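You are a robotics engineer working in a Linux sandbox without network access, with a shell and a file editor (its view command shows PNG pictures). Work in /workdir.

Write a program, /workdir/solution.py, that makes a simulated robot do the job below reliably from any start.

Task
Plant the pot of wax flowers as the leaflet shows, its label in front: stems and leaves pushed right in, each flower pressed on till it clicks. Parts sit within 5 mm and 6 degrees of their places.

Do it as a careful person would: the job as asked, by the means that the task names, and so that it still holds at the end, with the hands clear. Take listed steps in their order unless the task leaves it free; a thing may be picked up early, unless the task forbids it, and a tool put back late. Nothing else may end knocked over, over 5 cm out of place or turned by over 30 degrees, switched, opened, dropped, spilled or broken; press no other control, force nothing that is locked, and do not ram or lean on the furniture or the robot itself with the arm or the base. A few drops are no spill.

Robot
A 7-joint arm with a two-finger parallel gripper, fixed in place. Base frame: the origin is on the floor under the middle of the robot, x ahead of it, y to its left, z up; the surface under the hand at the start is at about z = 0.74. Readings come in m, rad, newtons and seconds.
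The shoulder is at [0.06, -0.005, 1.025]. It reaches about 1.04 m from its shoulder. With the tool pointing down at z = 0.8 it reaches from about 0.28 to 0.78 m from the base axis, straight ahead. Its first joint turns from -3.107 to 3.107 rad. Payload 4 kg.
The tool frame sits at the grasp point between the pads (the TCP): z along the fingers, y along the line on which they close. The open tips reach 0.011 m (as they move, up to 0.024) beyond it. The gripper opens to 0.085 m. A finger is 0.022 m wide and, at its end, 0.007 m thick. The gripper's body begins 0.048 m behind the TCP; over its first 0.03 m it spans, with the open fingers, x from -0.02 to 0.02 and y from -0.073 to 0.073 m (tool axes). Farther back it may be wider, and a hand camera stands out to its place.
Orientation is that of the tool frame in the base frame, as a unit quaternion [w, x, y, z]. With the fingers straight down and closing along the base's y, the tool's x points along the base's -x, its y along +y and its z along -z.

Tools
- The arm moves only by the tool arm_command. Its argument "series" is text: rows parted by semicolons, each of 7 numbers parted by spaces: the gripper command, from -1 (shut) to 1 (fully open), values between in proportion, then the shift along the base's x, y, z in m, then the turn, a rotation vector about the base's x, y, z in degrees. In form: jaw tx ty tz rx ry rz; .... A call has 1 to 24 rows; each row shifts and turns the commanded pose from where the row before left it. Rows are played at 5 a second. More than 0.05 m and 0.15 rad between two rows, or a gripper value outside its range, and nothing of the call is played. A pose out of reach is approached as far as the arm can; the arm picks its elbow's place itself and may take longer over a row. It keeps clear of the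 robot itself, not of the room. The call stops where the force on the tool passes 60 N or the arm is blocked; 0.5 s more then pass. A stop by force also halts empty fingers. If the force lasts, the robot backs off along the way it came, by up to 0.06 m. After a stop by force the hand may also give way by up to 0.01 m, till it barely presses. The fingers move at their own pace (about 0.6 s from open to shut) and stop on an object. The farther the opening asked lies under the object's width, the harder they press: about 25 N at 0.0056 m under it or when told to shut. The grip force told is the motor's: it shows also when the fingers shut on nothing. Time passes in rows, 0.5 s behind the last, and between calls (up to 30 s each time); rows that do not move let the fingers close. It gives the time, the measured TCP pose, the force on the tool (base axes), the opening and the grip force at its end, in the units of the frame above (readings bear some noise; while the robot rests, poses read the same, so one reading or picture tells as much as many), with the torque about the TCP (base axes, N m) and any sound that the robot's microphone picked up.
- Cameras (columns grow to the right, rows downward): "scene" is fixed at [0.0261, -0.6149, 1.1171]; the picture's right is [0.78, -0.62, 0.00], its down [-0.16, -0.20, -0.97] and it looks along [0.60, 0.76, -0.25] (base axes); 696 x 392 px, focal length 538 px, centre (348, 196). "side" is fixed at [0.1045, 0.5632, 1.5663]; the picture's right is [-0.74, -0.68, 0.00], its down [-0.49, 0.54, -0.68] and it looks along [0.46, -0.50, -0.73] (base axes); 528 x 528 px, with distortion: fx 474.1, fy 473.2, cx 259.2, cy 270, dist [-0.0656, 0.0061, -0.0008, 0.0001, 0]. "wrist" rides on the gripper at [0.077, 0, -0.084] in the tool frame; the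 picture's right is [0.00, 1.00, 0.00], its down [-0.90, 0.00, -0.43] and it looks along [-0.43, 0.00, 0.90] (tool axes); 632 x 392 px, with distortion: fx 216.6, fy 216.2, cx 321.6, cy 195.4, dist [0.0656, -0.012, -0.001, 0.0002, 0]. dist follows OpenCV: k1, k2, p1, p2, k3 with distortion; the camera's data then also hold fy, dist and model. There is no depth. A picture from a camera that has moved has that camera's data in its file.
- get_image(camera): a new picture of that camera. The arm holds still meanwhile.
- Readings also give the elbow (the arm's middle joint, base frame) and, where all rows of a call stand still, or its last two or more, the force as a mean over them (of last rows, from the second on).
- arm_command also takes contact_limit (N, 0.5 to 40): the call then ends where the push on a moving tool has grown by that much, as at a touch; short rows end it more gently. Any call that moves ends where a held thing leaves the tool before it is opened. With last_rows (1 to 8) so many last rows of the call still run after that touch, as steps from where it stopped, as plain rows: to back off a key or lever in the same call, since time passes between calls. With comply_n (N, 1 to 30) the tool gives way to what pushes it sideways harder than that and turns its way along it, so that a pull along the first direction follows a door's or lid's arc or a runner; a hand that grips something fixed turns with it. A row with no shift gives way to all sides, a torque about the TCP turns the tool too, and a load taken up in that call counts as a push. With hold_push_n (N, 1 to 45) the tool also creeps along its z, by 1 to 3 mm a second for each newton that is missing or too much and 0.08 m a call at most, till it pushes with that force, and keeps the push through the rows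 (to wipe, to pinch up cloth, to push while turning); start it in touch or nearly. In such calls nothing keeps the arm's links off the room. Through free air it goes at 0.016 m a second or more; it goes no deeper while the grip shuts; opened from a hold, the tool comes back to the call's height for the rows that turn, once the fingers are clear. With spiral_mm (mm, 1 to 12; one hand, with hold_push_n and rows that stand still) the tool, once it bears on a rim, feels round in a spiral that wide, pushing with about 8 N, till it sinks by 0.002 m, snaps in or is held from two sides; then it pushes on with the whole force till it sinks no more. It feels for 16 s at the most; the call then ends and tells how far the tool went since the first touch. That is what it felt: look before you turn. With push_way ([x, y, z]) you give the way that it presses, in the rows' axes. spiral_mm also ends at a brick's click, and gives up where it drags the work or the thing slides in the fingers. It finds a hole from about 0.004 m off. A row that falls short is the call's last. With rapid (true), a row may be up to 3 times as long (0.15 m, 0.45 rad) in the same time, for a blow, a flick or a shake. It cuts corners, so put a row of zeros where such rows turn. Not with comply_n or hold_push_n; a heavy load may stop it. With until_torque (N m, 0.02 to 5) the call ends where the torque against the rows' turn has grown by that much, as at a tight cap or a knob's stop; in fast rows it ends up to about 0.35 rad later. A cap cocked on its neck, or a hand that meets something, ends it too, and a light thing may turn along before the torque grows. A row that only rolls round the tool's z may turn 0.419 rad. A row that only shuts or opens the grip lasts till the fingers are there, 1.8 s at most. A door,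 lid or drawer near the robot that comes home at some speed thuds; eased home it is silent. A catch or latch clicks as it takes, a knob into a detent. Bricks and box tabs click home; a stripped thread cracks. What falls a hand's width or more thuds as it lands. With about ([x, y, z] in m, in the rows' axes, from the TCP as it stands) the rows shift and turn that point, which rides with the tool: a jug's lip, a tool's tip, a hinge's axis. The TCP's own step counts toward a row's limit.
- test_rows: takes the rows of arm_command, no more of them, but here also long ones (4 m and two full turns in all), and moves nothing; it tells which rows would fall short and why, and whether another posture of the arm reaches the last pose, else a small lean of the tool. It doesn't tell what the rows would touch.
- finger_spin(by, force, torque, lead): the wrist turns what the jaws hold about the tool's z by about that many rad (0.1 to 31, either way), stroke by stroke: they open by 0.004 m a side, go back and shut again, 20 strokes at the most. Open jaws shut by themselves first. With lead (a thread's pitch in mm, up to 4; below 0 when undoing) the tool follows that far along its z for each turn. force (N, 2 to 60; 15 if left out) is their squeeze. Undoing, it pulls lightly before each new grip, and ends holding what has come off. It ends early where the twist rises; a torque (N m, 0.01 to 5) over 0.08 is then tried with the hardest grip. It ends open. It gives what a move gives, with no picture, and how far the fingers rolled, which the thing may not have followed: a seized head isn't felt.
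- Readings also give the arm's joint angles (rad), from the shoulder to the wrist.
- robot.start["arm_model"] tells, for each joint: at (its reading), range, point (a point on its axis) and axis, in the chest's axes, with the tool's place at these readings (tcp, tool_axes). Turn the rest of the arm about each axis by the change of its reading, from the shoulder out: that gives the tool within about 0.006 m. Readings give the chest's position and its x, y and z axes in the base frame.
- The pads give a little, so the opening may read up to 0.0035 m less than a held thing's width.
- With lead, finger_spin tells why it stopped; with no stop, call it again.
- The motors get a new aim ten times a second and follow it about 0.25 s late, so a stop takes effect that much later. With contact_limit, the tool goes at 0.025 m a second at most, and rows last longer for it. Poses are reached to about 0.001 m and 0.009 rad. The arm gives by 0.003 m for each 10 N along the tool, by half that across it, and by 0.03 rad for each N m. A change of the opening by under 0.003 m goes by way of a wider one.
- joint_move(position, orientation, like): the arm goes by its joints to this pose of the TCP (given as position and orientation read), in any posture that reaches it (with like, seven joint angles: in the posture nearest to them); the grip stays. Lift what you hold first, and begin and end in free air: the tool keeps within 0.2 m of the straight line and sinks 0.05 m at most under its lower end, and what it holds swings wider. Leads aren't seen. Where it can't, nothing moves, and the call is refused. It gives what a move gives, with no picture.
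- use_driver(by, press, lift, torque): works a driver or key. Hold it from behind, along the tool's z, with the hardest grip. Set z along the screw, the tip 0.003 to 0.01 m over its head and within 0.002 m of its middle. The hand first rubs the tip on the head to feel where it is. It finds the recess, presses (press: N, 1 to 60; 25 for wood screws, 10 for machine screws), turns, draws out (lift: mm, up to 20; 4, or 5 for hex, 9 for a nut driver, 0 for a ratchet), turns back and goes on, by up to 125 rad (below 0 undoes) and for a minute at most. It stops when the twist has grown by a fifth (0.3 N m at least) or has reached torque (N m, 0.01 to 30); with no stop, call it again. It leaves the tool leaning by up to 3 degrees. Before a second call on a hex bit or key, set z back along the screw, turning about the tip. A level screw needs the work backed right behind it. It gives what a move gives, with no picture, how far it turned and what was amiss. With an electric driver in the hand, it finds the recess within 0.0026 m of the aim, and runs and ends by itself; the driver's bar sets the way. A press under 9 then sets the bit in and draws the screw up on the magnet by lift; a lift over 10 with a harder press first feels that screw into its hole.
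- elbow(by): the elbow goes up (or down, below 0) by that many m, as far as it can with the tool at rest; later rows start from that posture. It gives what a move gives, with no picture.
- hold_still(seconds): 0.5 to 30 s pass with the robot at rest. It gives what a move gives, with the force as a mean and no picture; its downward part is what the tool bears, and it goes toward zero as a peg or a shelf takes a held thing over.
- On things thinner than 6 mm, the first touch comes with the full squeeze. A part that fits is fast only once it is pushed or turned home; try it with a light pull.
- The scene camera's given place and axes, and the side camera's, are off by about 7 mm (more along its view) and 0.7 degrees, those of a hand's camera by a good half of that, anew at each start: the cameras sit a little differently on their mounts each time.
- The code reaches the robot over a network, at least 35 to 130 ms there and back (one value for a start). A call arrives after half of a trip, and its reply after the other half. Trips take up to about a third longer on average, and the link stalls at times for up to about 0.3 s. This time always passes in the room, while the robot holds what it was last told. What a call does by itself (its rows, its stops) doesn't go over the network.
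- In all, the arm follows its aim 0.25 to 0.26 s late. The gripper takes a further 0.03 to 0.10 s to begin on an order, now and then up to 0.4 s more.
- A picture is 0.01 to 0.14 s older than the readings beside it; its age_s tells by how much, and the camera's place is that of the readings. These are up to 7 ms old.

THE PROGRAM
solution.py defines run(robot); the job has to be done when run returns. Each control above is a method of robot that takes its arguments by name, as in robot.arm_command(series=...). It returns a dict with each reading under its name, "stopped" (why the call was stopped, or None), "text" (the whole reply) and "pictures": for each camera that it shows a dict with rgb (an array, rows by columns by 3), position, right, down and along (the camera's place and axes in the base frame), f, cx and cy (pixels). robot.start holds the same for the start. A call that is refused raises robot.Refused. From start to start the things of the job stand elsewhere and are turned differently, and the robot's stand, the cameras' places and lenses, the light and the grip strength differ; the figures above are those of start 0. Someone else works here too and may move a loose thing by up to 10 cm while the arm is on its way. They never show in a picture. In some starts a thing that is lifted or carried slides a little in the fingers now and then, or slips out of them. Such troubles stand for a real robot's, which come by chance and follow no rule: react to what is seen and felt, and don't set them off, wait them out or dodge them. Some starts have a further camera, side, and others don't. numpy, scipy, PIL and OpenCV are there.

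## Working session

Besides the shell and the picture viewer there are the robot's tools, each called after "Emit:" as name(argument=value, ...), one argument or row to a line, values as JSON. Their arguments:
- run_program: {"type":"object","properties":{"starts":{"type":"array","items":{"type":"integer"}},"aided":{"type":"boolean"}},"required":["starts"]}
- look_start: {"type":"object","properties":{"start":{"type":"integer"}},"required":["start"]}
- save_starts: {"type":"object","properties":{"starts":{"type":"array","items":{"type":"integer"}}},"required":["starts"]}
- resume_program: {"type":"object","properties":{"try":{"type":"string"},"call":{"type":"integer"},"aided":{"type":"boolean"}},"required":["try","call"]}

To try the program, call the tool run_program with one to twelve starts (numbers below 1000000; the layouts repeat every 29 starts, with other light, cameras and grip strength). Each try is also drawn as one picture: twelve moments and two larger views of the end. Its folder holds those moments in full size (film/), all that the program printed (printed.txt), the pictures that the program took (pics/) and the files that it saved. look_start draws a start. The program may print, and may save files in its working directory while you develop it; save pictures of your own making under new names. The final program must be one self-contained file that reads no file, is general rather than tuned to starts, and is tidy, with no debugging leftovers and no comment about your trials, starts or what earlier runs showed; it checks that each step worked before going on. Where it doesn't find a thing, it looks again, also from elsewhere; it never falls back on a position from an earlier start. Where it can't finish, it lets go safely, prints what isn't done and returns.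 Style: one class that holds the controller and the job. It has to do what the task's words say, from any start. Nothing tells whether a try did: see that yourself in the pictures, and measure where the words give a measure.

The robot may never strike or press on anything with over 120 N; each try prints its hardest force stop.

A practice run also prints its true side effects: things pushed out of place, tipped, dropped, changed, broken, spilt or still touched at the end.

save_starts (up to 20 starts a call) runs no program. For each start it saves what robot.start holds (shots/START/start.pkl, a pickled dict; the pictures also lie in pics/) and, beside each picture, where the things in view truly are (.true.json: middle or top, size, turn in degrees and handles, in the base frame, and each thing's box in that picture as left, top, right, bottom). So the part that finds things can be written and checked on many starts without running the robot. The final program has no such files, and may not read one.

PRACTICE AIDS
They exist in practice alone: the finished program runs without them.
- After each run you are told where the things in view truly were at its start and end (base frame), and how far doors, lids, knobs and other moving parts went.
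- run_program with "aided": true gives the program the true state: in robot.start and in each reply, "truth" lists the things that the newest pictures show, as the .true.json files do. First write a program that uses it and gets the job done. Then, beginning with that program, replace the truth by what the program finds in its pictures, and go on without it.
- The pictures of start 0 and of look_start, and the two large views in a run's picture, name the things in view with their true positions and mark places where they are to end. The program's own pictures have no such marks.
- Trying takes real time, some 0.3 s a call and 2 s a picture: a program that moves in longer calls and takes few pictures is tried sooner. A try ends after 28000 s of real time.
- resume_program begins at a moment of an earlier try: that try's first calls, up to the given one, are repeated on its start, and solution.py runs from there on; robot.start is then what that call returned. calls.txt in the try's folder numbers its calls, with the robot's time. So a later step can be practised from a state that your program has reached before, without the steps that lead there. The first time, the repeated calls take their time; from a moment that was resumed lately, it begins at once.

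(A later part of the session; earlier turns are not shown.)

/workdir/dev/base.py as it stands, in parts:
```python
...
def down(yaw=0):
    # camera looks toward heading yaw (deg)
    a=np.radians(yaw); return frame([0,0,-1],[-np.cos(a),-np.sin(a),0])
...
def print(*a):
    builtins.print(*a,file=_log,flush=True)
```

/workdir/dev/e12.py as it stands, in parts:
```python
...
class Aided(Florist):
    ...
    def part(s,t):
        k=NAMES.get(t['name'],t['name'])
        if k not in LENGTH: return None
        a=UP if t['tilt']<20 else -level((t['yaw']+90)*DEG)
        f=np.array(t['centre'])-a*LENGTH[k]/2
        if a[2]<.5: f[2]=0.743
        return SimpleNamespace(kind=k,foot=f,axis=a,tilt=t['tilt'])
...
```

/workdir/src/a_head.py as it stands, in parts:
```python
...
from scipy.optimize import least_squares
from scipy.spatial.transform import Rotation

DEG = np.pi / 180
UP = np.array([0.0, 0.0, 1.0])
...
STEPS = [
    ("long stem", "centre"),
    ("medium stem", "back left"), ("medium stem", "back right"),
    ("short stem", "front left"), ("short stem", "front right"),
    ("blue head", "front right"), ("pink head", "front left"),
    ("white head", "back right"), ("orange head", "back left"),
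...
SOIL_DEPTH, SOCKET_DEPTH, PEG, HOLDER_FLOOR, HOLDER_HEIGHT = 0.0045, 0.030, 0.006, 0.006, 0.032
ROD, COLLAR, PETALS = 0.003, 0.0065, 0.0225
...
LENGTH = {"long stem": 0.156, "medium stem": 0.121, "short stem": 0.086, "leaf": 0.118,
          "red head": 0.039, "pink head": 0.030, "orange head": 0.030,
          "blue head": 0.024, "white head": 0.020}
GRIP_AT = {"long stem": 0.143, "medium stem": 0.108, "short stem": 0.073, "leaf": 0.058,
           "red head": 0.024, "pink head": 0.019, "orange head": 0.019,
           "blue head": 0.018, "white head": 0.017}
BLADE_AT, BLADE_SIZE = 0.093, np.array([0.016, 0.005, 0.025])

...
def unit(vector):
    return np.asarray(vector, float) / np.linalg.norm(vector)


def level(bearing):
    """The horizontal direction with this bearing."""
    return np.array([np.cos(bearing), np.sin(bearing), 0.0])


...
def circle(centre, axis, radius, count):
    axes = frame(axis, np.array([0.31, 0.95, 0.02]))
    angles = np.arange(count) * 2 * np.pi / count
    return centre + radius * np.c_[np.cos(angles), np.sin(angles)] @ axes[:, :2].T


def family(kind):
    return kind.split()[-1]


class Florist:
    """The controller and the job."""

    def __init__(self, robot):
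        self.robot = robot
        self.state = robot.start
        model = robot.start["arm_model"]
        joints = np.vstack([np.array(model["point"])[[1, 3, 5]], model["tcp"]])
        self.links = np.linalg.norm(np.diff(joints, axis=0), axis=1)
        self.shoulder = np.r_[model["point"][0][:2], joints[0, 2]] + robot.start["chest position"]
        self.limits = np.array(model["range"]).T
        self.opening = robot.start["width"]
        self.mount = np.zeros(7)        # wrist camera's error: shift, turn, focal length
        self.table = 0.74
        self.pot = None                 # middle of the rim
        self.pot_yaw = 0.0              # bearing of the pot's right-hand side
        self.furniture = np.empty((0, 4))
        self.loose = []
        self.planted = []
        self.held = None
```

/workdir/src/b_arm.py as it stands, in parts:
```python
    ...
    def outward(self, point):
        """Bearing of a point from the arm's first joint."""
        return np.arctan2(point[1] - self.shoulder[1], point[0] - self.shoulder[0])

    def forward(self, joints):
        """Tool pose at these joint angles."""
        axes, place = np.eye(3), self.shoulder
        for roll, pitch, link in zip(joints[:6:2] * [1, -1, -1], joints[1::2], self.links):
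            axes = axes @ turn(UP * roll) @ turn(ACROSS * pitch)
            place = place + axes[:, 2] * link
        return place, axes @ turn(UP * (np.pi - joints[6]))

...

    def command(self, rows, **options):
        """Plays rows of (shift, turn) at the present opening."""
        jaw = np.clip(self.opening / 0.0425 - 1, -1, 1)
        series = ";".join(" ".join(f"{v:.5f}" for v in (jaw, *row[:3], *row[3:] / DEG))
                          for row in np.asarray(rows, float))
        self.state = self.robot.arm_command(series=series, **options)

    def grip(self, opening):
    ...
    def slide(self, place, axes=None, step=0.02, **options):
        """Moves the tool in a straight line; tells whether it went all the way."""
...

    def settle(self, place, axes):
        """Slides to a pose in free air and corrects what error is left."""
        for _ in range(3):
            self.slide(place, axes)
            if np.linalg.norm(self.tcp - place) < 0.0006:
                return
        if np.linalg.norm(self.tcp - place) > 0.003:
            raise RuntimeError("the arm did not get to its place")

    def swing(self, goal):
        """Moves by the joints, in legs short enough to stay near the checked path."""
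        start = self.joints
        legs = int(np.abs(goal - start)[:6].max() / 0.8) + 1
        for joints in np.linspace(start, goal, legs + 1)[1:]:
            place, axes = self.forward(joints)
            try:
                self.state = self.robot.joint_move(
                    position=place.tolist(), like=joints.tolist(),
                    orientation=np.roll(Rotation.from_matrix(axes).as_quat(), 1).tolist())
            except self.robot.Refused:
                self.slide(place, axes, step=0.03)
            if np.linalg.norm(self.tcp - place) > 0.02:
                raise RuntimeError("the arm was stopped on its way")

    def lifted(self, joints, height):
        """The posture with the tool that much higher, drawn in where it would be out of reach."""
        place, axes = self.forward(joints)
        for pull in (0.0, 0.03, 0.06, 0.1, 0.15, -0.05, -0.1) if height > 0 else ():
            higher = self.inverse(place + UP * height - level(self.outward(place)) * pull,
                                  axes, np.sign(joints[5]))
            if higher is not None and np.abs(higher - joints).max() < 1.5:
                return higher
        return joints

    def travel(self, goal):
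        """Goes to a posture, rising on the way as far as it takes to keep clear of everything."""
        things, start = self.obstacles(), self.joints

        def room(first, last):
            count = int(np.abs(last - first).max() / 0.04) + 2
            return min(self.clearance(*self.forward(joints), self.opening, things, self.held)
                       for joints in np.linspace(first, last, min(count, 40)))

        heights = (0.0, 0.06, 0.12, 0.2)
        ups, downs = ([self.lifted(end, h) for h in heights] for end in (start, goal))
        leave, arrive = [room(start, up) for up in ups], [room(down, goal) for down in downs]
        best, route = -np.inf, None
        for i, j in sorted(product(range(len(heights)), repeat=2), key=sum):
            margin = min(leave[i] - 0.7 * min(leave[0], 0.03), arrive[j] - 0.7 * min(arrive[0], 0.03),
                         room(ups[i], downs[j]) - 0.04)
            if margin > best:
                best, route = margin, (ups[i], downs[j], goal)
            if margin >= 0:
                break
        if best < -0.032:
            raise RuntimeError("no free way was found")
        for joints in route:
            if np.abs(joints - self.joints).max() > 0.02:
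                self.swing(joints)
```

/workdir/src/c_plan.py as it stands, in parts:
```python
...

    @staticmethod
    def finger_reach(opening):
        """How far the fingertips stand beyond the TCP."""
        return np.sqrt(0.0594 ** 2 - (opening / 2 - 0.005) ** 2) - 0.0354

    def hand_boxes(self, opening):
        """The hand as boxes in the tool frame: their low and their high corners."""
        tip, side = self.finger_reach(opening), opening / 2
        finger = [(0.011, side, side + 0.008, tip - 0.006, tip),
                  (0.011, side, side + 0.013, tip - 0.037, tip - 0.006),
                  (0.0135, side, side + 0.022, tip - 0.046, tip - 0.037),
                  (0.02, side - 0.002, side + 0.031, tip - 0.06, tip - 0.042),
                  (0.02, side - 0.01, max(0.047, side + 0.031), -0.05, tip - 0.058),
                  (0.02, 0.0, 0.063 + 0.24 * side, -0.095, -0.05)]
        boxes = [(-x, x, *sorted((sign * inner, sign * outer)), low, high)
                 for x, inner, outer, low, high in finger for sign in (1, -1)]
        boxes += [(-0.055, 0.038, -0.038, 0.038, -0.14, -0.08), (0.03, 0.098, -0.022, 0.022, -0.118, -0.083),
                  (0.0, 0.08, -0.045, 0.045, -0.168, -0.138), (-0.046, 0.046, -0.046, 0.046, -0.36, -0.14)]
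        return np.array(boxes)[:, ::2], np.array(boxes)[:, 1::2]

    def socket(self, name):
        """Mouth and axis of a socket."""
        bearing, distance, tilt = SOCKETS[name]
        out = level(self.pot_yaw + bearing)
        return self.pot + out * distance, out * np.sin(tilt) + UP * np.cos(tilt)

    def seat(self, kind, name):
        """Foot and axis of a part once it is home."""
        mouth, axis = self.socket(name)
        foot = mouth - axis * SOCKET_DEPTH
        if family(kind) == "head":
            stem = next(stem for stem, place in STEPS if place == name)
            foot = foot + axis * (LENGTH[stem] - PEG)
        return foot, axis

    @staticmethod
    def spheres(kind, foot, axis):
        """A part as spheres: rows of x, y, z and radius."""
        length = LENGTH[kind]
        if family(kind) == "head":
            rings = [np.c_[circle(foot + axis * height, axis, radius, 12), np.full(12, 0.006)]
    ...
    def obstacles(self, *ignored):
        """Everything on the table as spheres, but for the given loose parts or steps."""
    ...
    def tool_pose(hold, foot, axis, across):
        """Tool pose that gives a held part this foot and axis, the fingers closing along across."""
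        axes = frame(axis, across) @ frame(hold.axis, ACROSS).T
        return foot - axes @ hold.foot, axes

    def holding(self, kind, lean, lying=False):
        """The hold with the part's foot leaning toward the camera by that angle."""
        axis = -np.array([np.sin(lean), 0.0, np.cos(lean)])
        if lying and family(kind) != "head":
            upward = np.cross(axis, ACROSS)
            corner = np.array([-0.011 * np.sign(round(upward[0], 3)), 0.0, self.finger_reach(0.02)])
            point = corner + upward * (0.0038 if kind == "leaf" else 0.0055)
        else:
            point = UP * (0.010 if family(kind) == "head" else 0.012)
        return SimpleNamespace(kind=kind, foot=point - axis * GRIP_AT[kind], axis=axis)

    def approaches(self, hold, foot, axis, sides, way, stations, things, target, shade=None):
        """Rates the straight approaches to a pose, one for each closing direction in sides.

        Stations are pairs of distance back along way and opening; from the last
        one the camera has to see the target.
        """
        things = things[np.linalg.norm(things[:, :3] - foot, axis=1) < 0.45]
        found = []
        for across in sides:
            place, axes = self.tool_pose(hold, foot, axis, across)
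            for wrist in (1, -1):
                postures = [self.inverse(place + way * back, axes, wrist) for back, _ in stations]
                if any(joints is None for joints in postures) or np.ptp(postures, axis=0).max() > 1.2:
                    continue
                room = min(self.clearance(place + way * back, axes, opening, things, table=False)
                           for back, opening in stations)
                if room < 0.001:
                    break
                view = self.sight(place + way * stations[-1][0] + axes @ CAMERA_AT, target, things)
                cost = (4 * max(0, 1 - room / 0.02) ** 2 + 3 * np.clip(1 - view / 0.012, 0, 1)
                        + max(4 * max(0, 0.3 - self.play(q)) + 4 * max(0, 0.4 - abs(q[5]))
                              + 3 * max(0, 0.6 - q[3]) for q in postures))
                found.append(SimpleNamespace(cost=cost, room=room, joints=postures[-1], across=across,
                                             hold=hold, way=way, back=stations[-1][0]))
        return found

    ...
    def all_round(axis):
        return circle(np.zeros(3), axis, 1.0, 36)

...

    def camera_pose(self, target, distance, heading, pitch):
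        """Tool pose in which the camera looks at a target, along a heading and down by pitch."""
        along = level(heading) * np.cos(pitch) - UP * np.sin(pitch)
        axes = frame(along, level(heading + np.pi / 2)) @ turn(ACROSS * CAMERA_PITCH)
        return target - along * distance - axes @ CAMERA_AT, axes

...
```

Emit:
run_program(
  starts=[10],
)

```text
start 10: the program ran to its end; ended at 53 s after 15 calls; force stops 0; side effects: none; picture: runs/020_start10/film.png
truly, at the start (base frame, m): clay flower pot middle [0.706, 0.124, 0.777], turned 14.0 degrees; short stem middle [0.566, 0.355, 0.789], turned -67.0 degrees; short stem middle [0.585, 0.309, 0.789], turned -67.0 degrees; medium stem middle [0.608, 0.4, 0.806], turned -67.0 degrees; medium stem middle [0.627, 0.354, 0.806], turned -67.0 degrees; long stem middle [0.59, 0.447, 0.824], turned -67.0 degrees; leaf pick middle [0.68, 0.279, 0.745], turned 134.0 degrees; leaf pick middle [0.519, 0.062, 0.745], turned 89.0 degrees; pink peony head middle [0.547, -0.297, 0.755], turned 68.0 degrees; blue blossom head middle [0.803, -0.237, 0.752], turned -56.0 degrees; orange succulent head middle [0.756, -0.096, 0.755], turned 177.0 degrees; white daisy head middle [0.722, -0.013, 0.75], turned -146.0 degrees; red rose head middle [0.671, -0.164, 0.759], turned -28.0 degrees
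truly, at the end (base frame, m): clay flower pot middle [0.706, 0.124, 0.777], turned 14.0 degrees; short stem middle [0.566, 0.355, 0.789], turned -67.0 degrees; short stem middle [0.585, 0.309, 0.789], turned -67.0 degrees; medium stem middle [0.608, 0.4, 0.806], turned -67.0 degrees; medium stem middle [0.627, 0.354, 0.806], turned -67.0 degrees; long stem middle [0.59, 0.447, 0.824], turned -67.0 degrees; leaf pick middle [0.68, 0.279, 0.745], turned 134.0 degrees; leaf pick middle [0.519, 0.062, 0.745], turned 89.0 degrees; pink peony head middle [0.547, -0.297, 0.755], turned 68.0 degrees; blue blossom head middle [0.803, -0.237, 0.752], turned -56.0 degrees; orange succulent head middle [0.756, -0.096, 0.755], turned 177.0 degrees; white daisy head middle [0.722, -0.013, 0.75], turned -146.0 degrees; red rose head middle [0.671, -0.164, 0.759], turned -28.0 degrees; flower pot leaflet middle [0.969, 0.11, 0.873], turned -90.0 degrees; stem holder middle [0.592, 0.366, 0.756], turned -67.0 degrees
ok 14.9 err 0.02 [ 0.71 -0.22  1.11] 0.69
ok 2.0 err 0.04 [ 0.8  -0.24  0.85] 0.798
ok 3.0 err 0.02 [ 0.92 -0.27  1.06] 0.904
ok 3.0 err 0.02 [ 0.92 -0.04  1.14] 0.869
ok 3.0 err 0.05 [0.68 0.08 1.03] 0.621
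back
ok 11.6 err 0.01 [ 0.71 -0.22  1.11] 0.69
ok 2.0 err 0.04 [ 0.8  -0.24  0.85] 0.798
ok 1.7 err 0.01 [ 0.85 -0.29  0.92] 0.845
ok 1.6 err 0.01 [ 0.9  -0.29  1.01] 0.885
ok 1.6 err 0.01 [ 0.93 -0.25  1.09] 0.911
ok 1.7 err 0.08 [ 0.95 -0.17  1.14] 0.912
ok 1.6 err 0.04 [ 0.93 -0.07  1.15] 0.885
ok 1.7 err 0.01 [0.88 0.01 1.13] 0.825
ok 1.7 err 0.04 [0.79 0.07 1.08] 0.736
ok 1.6 err 0.05 [0.68 0.08 1.03] 0.621
```

```bash
cd /workdir && cat > dev/e13.py <<'EOF'
import pickle
np.set_printoptions(precision=2,suppress=True,linewidth=200)
def run(robot):
    s=Florist.__new__(Florist); s.robot=robot; s.state=robot.start; s.links=np.array([0.4207,0.3145,0.3095]); s.shoulder=np.array(SH)
    def jm(q):
        p,R=s.forward(q); t=s.state['time_s']; q0=s.joints
        try: s.state=robot.joint_move(position=p.tolist(),like=q.tolist(),orientation=np.roll(Rotation.from_matrix(R).as_quat(),1).tolist())
        except robot.Refused as e: print('REF',q0,q,p,np.linalg.norm(p-s.shoulder).round(3),str(e)[:300]); return False
        print('ok %.1f err %.2f'%(s.state['time_s']-t,np.abs(s.joints-q).max()),p,np.linalg.norm(p-s.shoulder).round(3)); return True
    s.state=robot.hold_still(seconds=0.5)
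    A=s.joints; B=np.array([-0.0944,0.5077,0,1.4042,2.5641,-0.9289,1.1074]); print(A)
    for q in np.linspace(A,B,4)[1:]: jm(q)
EOF
python - <<'EOF' >> dev/e13.py
import pickle,numpy as np
d=pickle.load(open('shots/10/start.pkl','rb')); m=d['arm_model']
print('SH=',(np.r_[m['point'][0][:2],m['point'][1][2]]+d['chest position']).tolist())
EOF
cat src/a_head.py src/b_arm.py src/c_plan.py dev/e13.py > solution.py
```

```text
(no output)
```

Emit:
resume_program(
  try="017_start10",
  call=200,
)

```text
start 10: the program ran to its end; ended at 232 s after 4 calls; force stops 0; side effects: posy blossom is still touched; picture: runs/021_start10/film.png
truly, at the start (base frame, m): clay flower pot middle [0.706, 0.124, 0.777], turned 14.0 degrees; short stem middle [0.566, 0.355, 0.789], turned -67.0 degrees; short stem middle [0.585, 0.309, 0.789], turned -67.0 degrees; medium stem middle [0.608, 0.4, 0.806], turned -67.0 degrees; medium stem middle [0.627, 0.354, 0.806], turned -67.0 degrees; long stem middle [0.59, 0.447, 0.824], turned -67.0 degrees; leaf pick middle [0.68, 0.279, 0.745], turned 134.0 degrees; leaf pick middle [0.519, 0.062, 0.745], turned 89.0 degrees; pink peony head middle [0.547, -0.297, 0.755], turned 68.0 degrees; blue blossom head middle [0.803, -0.237, 0.752], turned -56.0 degrees; orange succulent head middle [0.756, -0.096, 0.755], turned 177.0 degrees; white daisy head middle [0.722, -0.013, 0.75], turned -146.0 degrees; red rose head middle [0.671, -0.164, 0.759], turned -28.0 degrees
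truly, at the end (base frame, m): clay flower pot middle [0.715, 0.128, 0.777], turned -82.0 degrees; short stem middle [0.695, 0.102, 0.824], turned -37.0 degrees; short stem middle [0.689, 0.147, 0.824], turned -58.0 degrees; medium stem middle [0.744, 0.105, 0.841], turned -98.0 degrees; medium stem middle [0.737, 0.157, 0.841], turned -107.0 degrees; long stem middle [0.715, 0.127, 0.86], turned -98.0 degrees; leaf pick middle [0.68, 0.279, 0.745], turned 134.0 degrees; leaf pick middle [0.519, 0.062, 0.745], turned 89.0 degrees; pink peony head middle [0.547, -0.297, 0.755], turned 68.0 degrees; blue blossom head middle [0.938, -0.269, 1.054], turned -44.0 degrees; orange succulent head middle [0.756, -0.096, 0.755], turned 177.0 degrees; white daisy head middle [0.722, -0.013, 0.75], turned -146.0 degrees; red rose head middle [0.671, -0.164, 0.759], turned -28.0 degrees; dried moss pack middle [0.96, -0.33, 0.785], turned -95.0 degrees; flower pot leaflet middle [0.969, 0.11, 0.873], turned -90.0 degrees
[-0.24  1.15 -0.04  0.64  0.26  1.09  2.44]
ok 3.1 err 0.03 [ 0.93 -0.26  1.06] 0.907
REF [-0.18  0.93  0.    0.89  0.99  0.41  2.02] [-0.14  0.72 -0.01  1.15  1.8  -0.26  1.55] [ 0.92 -0.04  1.15] 0.871 it found no way there; nothing moved
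REF [-0.18  0.93  0.    0.89  0.99  0.41  2.02] [-0.09  0.51  0.    1.4   2.56 -0.93  1.11] [0.68 0.08 1.03] 0.621 it found no way there; nothing moved
```

```bash
cd /workdir && python - <<'EOF'
s=open('dev/e13.py').read()
s=s.replace("    for q in np.linspace(A,B,4)[1:]: jm(q)\n","""    for q in np.linspace(A,B,13)[1:]: jm(q)
    print('back direct'); A2=A+[0,-.3,0,0,0,.3,0]; jm(A2)
    print('to B direct'); jm(B)
    print('halves'); jm((A2+B)/2); jm(A2); jm((A2+B)/2); jm(B)
""")
open('dev/e13.py','w').write(s)
EOF
cat src/a_head.py src/b_arm.py src/c_plan.py dev/e13.py > solution.py
```

```text
(no output)
```

Emit:
resume_program(
  try="017_start10",
  call=200,
)

```text
start 10: the program ran to its end; ended at 248 s after 19 calls; force stops 0; side effects: posy blossom is still touched; picture: runs/022_start10/film.png
truly, at the start (base frame, m): clay flower pot middle [0.706, 0.124, 0.777], turned 14.0 degrees; short stem middle [0.566, 0.355, 0.789], turned -67.0 degrees; short stem middle [0.585, 0.309, 0.789], turned -67.0 degrees; medium stem middle [0.608, 0.4, 0.806], turned -67.0 degrees; medium stem middle [0.627, 0.354, 0.806], turned -67.0 degrees; long stem middle [0.59, 0.447, 0.824], turned -67.0 degrees; leaf pick middle [0.68, 0.279, 0.745], turned 134.0 degrees; leaf pick middle [0.519, 0.062, 0.745], turned 89.0 degrees; pink peony head middle [0.547, -0.297, 0.755], turned 68.0 degrees; blue blossom head middle [0.803, -0.237, 0.752], turned -56.0 degrees; orange succulent head middle [0.756, -0.096, 0.755], turned 177.0 degrees; white daisy head middle [0.722, -0.013, 0.75], turned -146.0 degrees; red rose head middle [0.671, -0.164, 0.759], turned -28.0 degrees
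truly, at the end (base frame, m): clay flower pot middle [0.715, 0.128, 0.777], turned -82.0 degrees; short stem middle [0.695, 0.102, 0.824], turned -37.0 degrees; short stem middle [0.689, 0.147, 0.824], turned -58.0 degrees; medium stem middle [0.744, 0.105, 0.841], turned -98.0 degrees; medium stem middle [0.737, 0.157, 0.841], turned -107.0 degrees; long stem middle [0.715, 0.127, 0.86], turned -98.0 degrees; leaf pick middle [0.68, 0.279, 0.745], turned 134.0 degrees; leaf pick middle [0.519, 0.062, 0.745], turned 89.0 degrees; pink peony head middle [0.547, -0.297, 0.755], turned 68.0 degrees; blue blossom head middle [0.679, 0.084, 1.017], turned 32.0 degrees; orange succulent head middle [0.756, -0.096, 0.755], turned 177.0 degrees; white daisy head middle [0.722, -0.013, 0.75], turned -146.0 degrees; red rose head middle [0.671, -0.164, 0.759], turned -28.0 degrees; flower pot leaflet middle [0.969, 0.11, 0.873], turned -90.0 degrees; stem holder middle [0.592, 0.366, 0.756], turned -67.0 degrees
[-0.24  1.15 -0.04  0.64  0.26  1.09  2.44]
ok 1.5 err 0.01 [ 0.84 -0.27  0.89] 0.833
ok 1.3 err 0.03 [ 0.87 -0.29  0.95] 0.863
ok 1.4 err 0.01 [ 0.9  -0.29  1.01] 0.889
ok 1.3 err 0.01 [ 0.93 -0.26  1.06] 0.907
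ok 1.4 err 0.03 [ 0.95 -0.22  1.11] 0.917
ok 1.4 err 0.04 [ 0.95 -0.17  1.14] 0.915
ok 1.4 err 0.04 [ 0.95 -0.1   1.15] 0.9
ok 1.3 err 0.02 [ 0.92 -0.04  1.15] 0.871
ok 1.4 err 0.04 [0.88 0.02 1.13] 0.827
ok 1.3 err 0.02 [0.83 0.06 1.1 ] 0.77
ok 1.4 err 0.03 [0.76 0.08 1.06] 0.701
ok 1.4 err 0.02 [0.68 0.08 1.03] 0.621
back direct
REF [-0.09  0.51  0.02  1.4   2.55 -0.94  1.12] [-0.24  0.84 -0.04  0.64  0.26  1.39  2.44] [ 0.74 -0.23  1.04] 0.715 it found no way there; nothing moved
to B direct
ok 0.9 err 0.02 [0.68 0.08 1.03] 0.621
halves
REF [-0.09  0.51  0.02  1.4   2.55 -0.94  1.12] [-0.17  0.68 -0.02  1.02  1.41  0.23  1.77] [ 0.91 -0.2   1.26] 0.908 it found no way there; nothing moved
REF [-0.09  0.51  0.02  1.4   2.55 -0.94  1.12] [-0.24  0.84 -0.04  0.64  0.26  1.39  2.44] [ 0.74 -0.23  1.04] 0.715 it found no way there; nothing moved
REF [-0.09  0.51  0.02  1.4   2.55 -0.94  1.12] [-0.17  0.68 -0.02  1.02  1.41  0.23  1.77] [ 0.91 -0.2   1.26] 0.908 it found no way there; nothing moved
ok 1.2 err 0.02 [0.68 0.08 1.03] 0.621
```

```bash
cd /workdir && python - <<'EOF'
import re
s=open('src/b_arm.py').read()
a=s.index("    def settle("); b=s.index("    def lifted(")
s=s[:a]+'''    def settle(self, place, axes):
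        """Slides to a pose in free air and corrects what error is left at the working end."""
        end = np.zeros(3) if self.held is None else self.held.foot
        for _ in range(4):
            self.slide(place, axes)
            error = np.linalg.norm(self.tcp - place + (self.axes - axes) @ end)
            if error < 0.0005:
                return
        if error > 0.003:
            raise Setback("the arm did not get to its place")

    def swing(self, goal):
        """Moves by the joints, in legs short enough to stay near the checked path."""
        start = self.joints
        legs = list(np.linspace(start, goal, int(np.abs(goal - start)[:6].max() / 0.8) + 2)[1:])
        while legs:
            place, axes = self.forward(legs[0])
            try:
                self.take(self.robot.joint_move(
                    position=place.tolist(), like=legs[0].tolist(),
                    orientation=np.roll(Rotation.from_matrix(axes).as_quat(), 1).tolist()))
            except self.robot.Refused:
                if np.abs(legs[0] - self.joints).max() < 0.05:
                    raise Setback("a move was refused")
                legs.insert(0, (self.joints + legs[0]) / 2)
                continue
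            if np.linalg.norm(self.tcp - place) > 0.02:
                raise Setback("the arm was stopped on its way")
            legs.pop(0)

'''+s[b:]
s=s.replace('''        self.state = self.robot.arm_command(series=series, **options)
''','''        self.take(self.robot.arm_command(series=series, **options))
''')
s=s.replace('''    def command(self, rows''','''    def take(self, reply):
        """Keeps a reply's readings and counts the clicks heard."""
        self.state = reply
        self.clicks += any(line.startswith("heard") and ("snap" in line or "click" in line)
                           for line in reply["text"].splitlines())

    def command(self, rows''')
s=s.replace('RuntimeError("no free','Setback("no free')
open('src/b_arm.py','w').write(s)

s=open('src/a_head.py').read()
s=s.replace('''class Florist:''','''class Setback(Exception):
    """A step did not go as planned."""


class Florist:''')
s=s.replace('''        self.furniture = np.empty((0, 4))
''','''        self.furniture = np.empty((0, 4))
        self.bare = np.empty((0, 3))    # points of open table
''').replace('''        self.held = None

''','''        self.held = None
        self.clicks = 0

''')
s=s.replace("from scipy.spatial.transform","from scipy.spatial import cKDTree\nfrom scipy.spatial.transform")
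s=s.replace('''BLADE_AT, BLADE_SIZE''','''
# By family: width where it is gripped, and the jaws' opening to take it and to let it go.
WIDTH = {"stem": 0.013, "head": 0.045, "leaf": 0.006}
TAKING = {"stem": 0.028, "head": 0.062, "leaf": 0.022}
LEAVING = {"stem": 0.022, "head": 0.054, "leaf": 0.014}
BLADE_AT, BLADE_SIZE''')
open('src/a_head.py','w').write(s)

s=open('src/c_plan.py').read()
a=s.index("    def holding("); b=s.index("    def approaches(")
s=s[:a]+'''    def holding(self, part, lean, across, at):
        """The hold at that distance from the foot, as deep in the fingers as the table allows.

        The part's foot leans toward the camera by lean.
        """
        axis = -np.array([np.sin(lean), 0.0, np.cos(lean)])
        hold = SimpleNamespace(kind=part.kind, foot=UP * 0.011 - axis * at, axis=axis, at=at)
        place, axes = self.tool_pose(hold, part.foot, part.axis, across)
        tips = place[2] + axes[2, 2] * self.finger_reach(WIDTH[family(part.kind)]) - 0.011 * abs(axes[2, 0])
        hold.foot += axes[2] * min(0.0, tips - self.table)
        return hold

'''+s[b:]
a=s.index("    @staticmethod\n    def all_round("); b=s.index("    def camera_pose(")
s=s[:a]+'''    @staticmethod
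    def sides(axis, lean):
        """The closing directions to try on a part that stands or lies with this axis."""
        if abs(axis[2]) > 0.9:
            return circle(np.zeros(3), axis, 1.0, 36)
        return [unit(np.cross(UP, axis)) * (1 if lean >= 0 else -1)]

    def reaches(self, hold, foot, axis, things):
        """Ways to come down on a loose part in this pose, or to set it down so."""
        stations = [(back, TAKING[family(hold.kind)]) for back in (0.003, 0.025, 0.05, 0.075)]
        return self.approaches(hold, foot, axis, self.sides(axis, -hold.axis[0]), UP, stations, things,
                               foot + axis * hold.at)

    def picks(self, part, lean, at):
        hold = self.holding(part, lean, self.sides(part.axis, lean)[0], at)
        return self.reaches(hold, part.foot, part.axis, self.obstacles(part))

    def fittings(self, hold, name):
        """Ways to bring a held part to its seat."""
        foot, axis = self.seat(hold.kind, name)
        if family(hold.kind) == "head":
            backs, things, target = (0.0, 0.015, 0.03, 0.055), self.obstacles(stem_step(name)), foot
        else:
            backs = (LEAF_SHORT if hold.kind == "leaf" else 0.0, 0.03, 0.045, 0.075)
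            things, target = self.obstacles(), self.socket(name)[0] + axis * 0.003
        return self.approaches(hold, foot, axis, circle(np.zeros(3), axis, 1.0, 36), axis,
                               [(back, LEAVING[family(hold.kind)]) for back in backs], things, target)

    def effort(self, goal, start=None):
        """Cost of going to a posture from another, or from the present one."""
        start = self.joints if start is None else start
        return 0.25 * np.abs(goal - start).max() + 0.5 * (goal[5] * start[5] < 0)

    def easiest(self, ways):
        if not ways:
            raise Setback("there is no room for the hand")
        return min(ways, key=lambda way: way.cost + self.effort(way.joints))

    def pairs(self, picks, sequels):
        """Each pick with the cost of it and of its best sequel."""
        return [(pick.cost + self.effort(pick.joints)
                 + min(way.cost + self.effort(way.joints, pick.joints) for way in sequels), pick)
                for pick in picks if sequels]

    def plan(self, part, name):
        """The best way to pick a part such that it can be fitted in the same hold, or None."""
        if not part.steady:
            return None
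        leans, rated = (0, 10, 20, 30, 40) if part.axis[2] > 0.9 else (40, 45, 50), []
        for lean in leans:
            picks = self.picks(part, lean * DEG, GRIP_AT[part.kind])
            if picks:
                rated += [(cost + 0.03 * (lean - leans[0]), pick)
                          for cost, pick in self.pairs(picks, self.fittings(picks[0].hold, name))]
        return min(rated, key=lambda pair: pair[0])[1] if rated else None

    def resting_places(self, part, name, near):
        """Poses on open table that bring a part closer to being fitted, the handiest first."""
        things = self.obstacles(part)
        spots = self.bare[cKDTree(things[:, :2]).query(self.bare[:, :2])[0] > 0.04 + LENGTH[part.kind] / 3]
        awkward = np.abs(np.linalg.norm(spots[:, :2] - self.shoulder[:2], axis=1) - 0.55)
        spots = spots[np.argsort(np.linalg.norm(spots - near, axis=1) + 2 * awkward)]
        for spot, swing in product(spots[:60:4], (0, 45, -45, 90, -90)):
            axis, height = -level(self.outward(spot) + swing * DEG), RESTING[family(part.kind)]
            if family(part.kind) == "head" and part.axis[2] > -0.5:
                axis, height = UP, LENGTH[part.kind] / 2
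            rest = SimpleNamespace(kind=part.kind, foot=spot + UP * height - axis * LENGTH[part.kind] / 2,
                                   axis=axis, steady=family(part.kind) != "head" or axis[2] > 0.9)
            if not rest.steady or self.plan(rest, name):
                yield rest

    def plan_detour(self, part, name):
        """A pick for a part that cannot be fitted from where it lies, and where to set it down."""
        spread = (0.0,) if family(part.kind) == "head" else (0.0, -0.25, -0.5)
        holds = [(0.01 * abs(abs(lean) - 90) * (family(part.kind) != "head") - 2 * shift,
                  self.picks(part, lean * DEG, GRIP_AT[part.kind] + shift * GRIP_AT[part.kind]))
                 for lean, shift in product(range(-150, 151, 15), spread)]
        holds = [(cost, picks) for cost, picks in holds if picks]
        for rest in self.resting_places(part, name, part.foot) if holds else ():
            things = self.obstacles(part)
            rated = [(extra + cost, pick) for extra, picks in holds
                     for cost, pick in self.pairs(picks, self.reaches(picks[0].hold, rest.foot, rest.axis, things))]
            if rated:
                return min(rated, key=lambda pair: pair[0])[1], rest
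        raise Setback(f"the {part.kind} is out of the hand's reach")

'''+s[b:]
s=s.replace('''            stem = next(stem for stem, place in STEPS if place == name)
            foot = foot + axis * (LENGTH[stem] - PEG)''','''            foot = foot + axis * (LENGTH[stem_step(name)[0]] - PEG)''')
s=s.replace('''            place, axes = self.tool_pose(hold, foot, axis, across)
            for wrist''','''            place, axes = self.tool_pose(hold, foot, axis, across)
            if axes[2, 2] > 0.1:
                continue
            for wrist''')
open('src/c_plan.py','w').write(s)
s=open('src/a_head.py').read()
s=s.replace('''class Setback''','''def stem_step(name):
    """The step that plants the stem in this socket."""
    return next(step for step in STEPS if step[1] == name)


class Setback''')
s=s.replace('''BLADE_AT, BLADE_SIZE''','''RESTING = {"stem": 0.005, "head": PETALS, "leaf": 0.005}    # height of its middle when it lies
LEAF_SHORT = 0.015                                          # a leaf is first set in only this far from home
BLADE_AT, BLADE_SIZE''')
open('src/a_head.py','w').write(s)
EOF
cat dev/t2.py; grep -h -A12 "^white head" runs/017_start10/log.txt | cut -c1-150 | grep -v posture; python - <<'EOF'
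import pickle,glob
M=pickle.load(open('/workdir/runs/017_start6/meta.pkl','rb'))
print(M[0].keys()); print(M[-1]['truth'][:3])
EOF
```

```text
import pickle,os
os.chdir('/tmp'); exec(open('/workdir/solution.py').read())
d=pickle.load(open('/workdir/shots/0/start.pkl','rb')); f=Florist(SimpleNamespace(start=d))
f.pot=np.array([0.586,0.156,0.8125]); f.pot_yaw=-76*DEG; f.planted=STEPS[:10]
for name in ('left','right'):
  for lean in (35,45):
    h=f.holding('leaf',lean*DEG,True); foot,a=f.seat('leaf',name); T=f.obstacles(); fr=level(f.pot_yaw-np.pi/2); o=np.cross(a,fr); o*=-np.sign(o[2])
    for ps in range(30,121,10):
        u=fr*np.cos(ps*DEG)+o*np.sin(ps*DEG); ac=np.cross(u,a); p,R=f.tool_pose(h,foot,a,ac); assert R[:,2]@u<0
        print(name,lean,ps,[round(1000*f.clearance(p+a*b,R,0.014,T,table=False),1) for b in (.015,.03,.045,.075)],[None if q is None else q.round(2) for q in (f.inverse(p+a*.015,R,w) for w in (1,-1))])
    break
  print(len(f.fittings(h,name)))
p=SimpleNamespace(kind='leaf', foot=np.array([0.5566, 0.3066, 0.743 ]), axis=np.array([-0.8746, -0.4848, -0.    ]))
print([(o.room,o.joints) for o in f.picks(p,45*DEG)])
h=f.holding('leaf',45*DEG,True); P,R=f.tool_pose(h,p.foot,p.axis,unit(np.cross(p.axis,UP))); print([f.inverse(P+UP*b,R,w) for w in (1,-1) for b in (0,.075)],f.clearance(P,R,.02,f.obstacles(),table=False))
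white head back right t 297.0 cpu 0.5 lean 30 room 16.0 cost 0.2 [-0.18  0.8   0.    1.5   2.44 -0.55  1.3 ]
    gripped white head 315.1 [ 0.   0.5 -0.4] dtilt 2.0 w 0.0464 
    lifted white head 316.9 [-1.1  0.7 -0.5] dtilt 1.8 w 0.0464 
  fit room 27.3 cost 0.0 [0.22 0.94 0.   0.63 0.22 1.39 2.23] spin 134
    fit_high white head 338.7 [-0.3  0.9 -2.6] dtilt 2.9 w 0.0455 
   !! SLID fit_far white head 362.9 [-0.6  2.  -3.1] dtilt 15.8 w 0.0423 
  top off [ 1.9285 -4.0089 -1.0937]
   !! SLID fit_near white head 366.2 [-0.8  1.7 -3.8] dtilt 15.5 w 0.0423 
  in [-0.1 -0.9 -2. ] [0.3, 0.6, 0.4] True
dict_keys(['position', 'right', 'down', 'along', 'f', 'cx', 'cy', 'fy', 'dist', 'model', 'age_s', 'tag', 'tcp', 'R', 'width', 'truth', 't', 'held', 'pot', 'yaw', 'planted'])
[{'name': 'clay flower pot', 'centre': [0.604, -0.126, 0.777], 'size': [0.12, 0.117, 0.075], 'yaw': -106.0, 'tilt': 0, 'foot_top_z': [0.74, 0.815]}, {'name': 'short stem', 'centre': [0.575, -0.142, 0.824], 'size': [0.013, 0.013, 0.086], 'yaw': -179.0, 'tilt': 16, 'foot_top_z': [0.781, 0.868]}, {'name': 'short stem', 'centre': [0.588, -0.098, 0.824], 'size': [0.013, 0.013, 0.086], 'yaw': -56.0, 'tilt': 16, 'foot_top_z': [0.781, 0.868]}]
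```

```bash
cd /workdir && cat mont.py && python - <<'EOF'
import pickle,glob,subprocess
L=[]
for r in ('017_start2','017_start10','017_start24'):
    M=pickle.load(open(f'runs/{r}/meta.pkl','rb')); F=sorted(glob.glob(f'runs/{r}/pics/*wrist.png'))[1:]
    L+=[f for f,m in zip(F,M) if m['tag']=='survey'][::2]
subprocess.run(['python','mont.py','pics/a.png','3','0.8']+L)
EOF
```

```text
import sys,cv2,numpy as np
# mont.py out cols scale files...
out,cols,sc=sys.argv[1],int(sys.argv[2]),float(sys.argv[3])
ims=[]
for f in sys.argv[4:]:
    crop=None
    if '@' in f: f,c=f.split('@'); crop=list(map(int,c.split(',')))
    im=cv2.imread(f)
    if crop: im=im[crop[1]:crop[3],crop[0]:crop[2]]
    im=cv2.resize(im,None,fx=sc,fy=sc,interpolation=cv2.INTER_CUBIC if sc>1 else cv2.INTER_AREA)
    cv2.putText(im,'/'.join(f.split('/')[-2:])[-34:-4],(3,13),0,0.45,(0,255,255),1)
    ims.append(im)
h=max(i.shape[0] for i in ims); w=max(i.shape[1] for i in ims)
ims=[cv2.copyMakeBorder(i,0,h-i.shape[0],0,w-i.shape[1],0) for i in ims]
while len(ims)%cols: ims.append(ims[0]*0)
cv2.imwrite(out,np.vstack([np.hstack(ims[r:r+cols]) for r in range(0,len(ims),cols)]))
```

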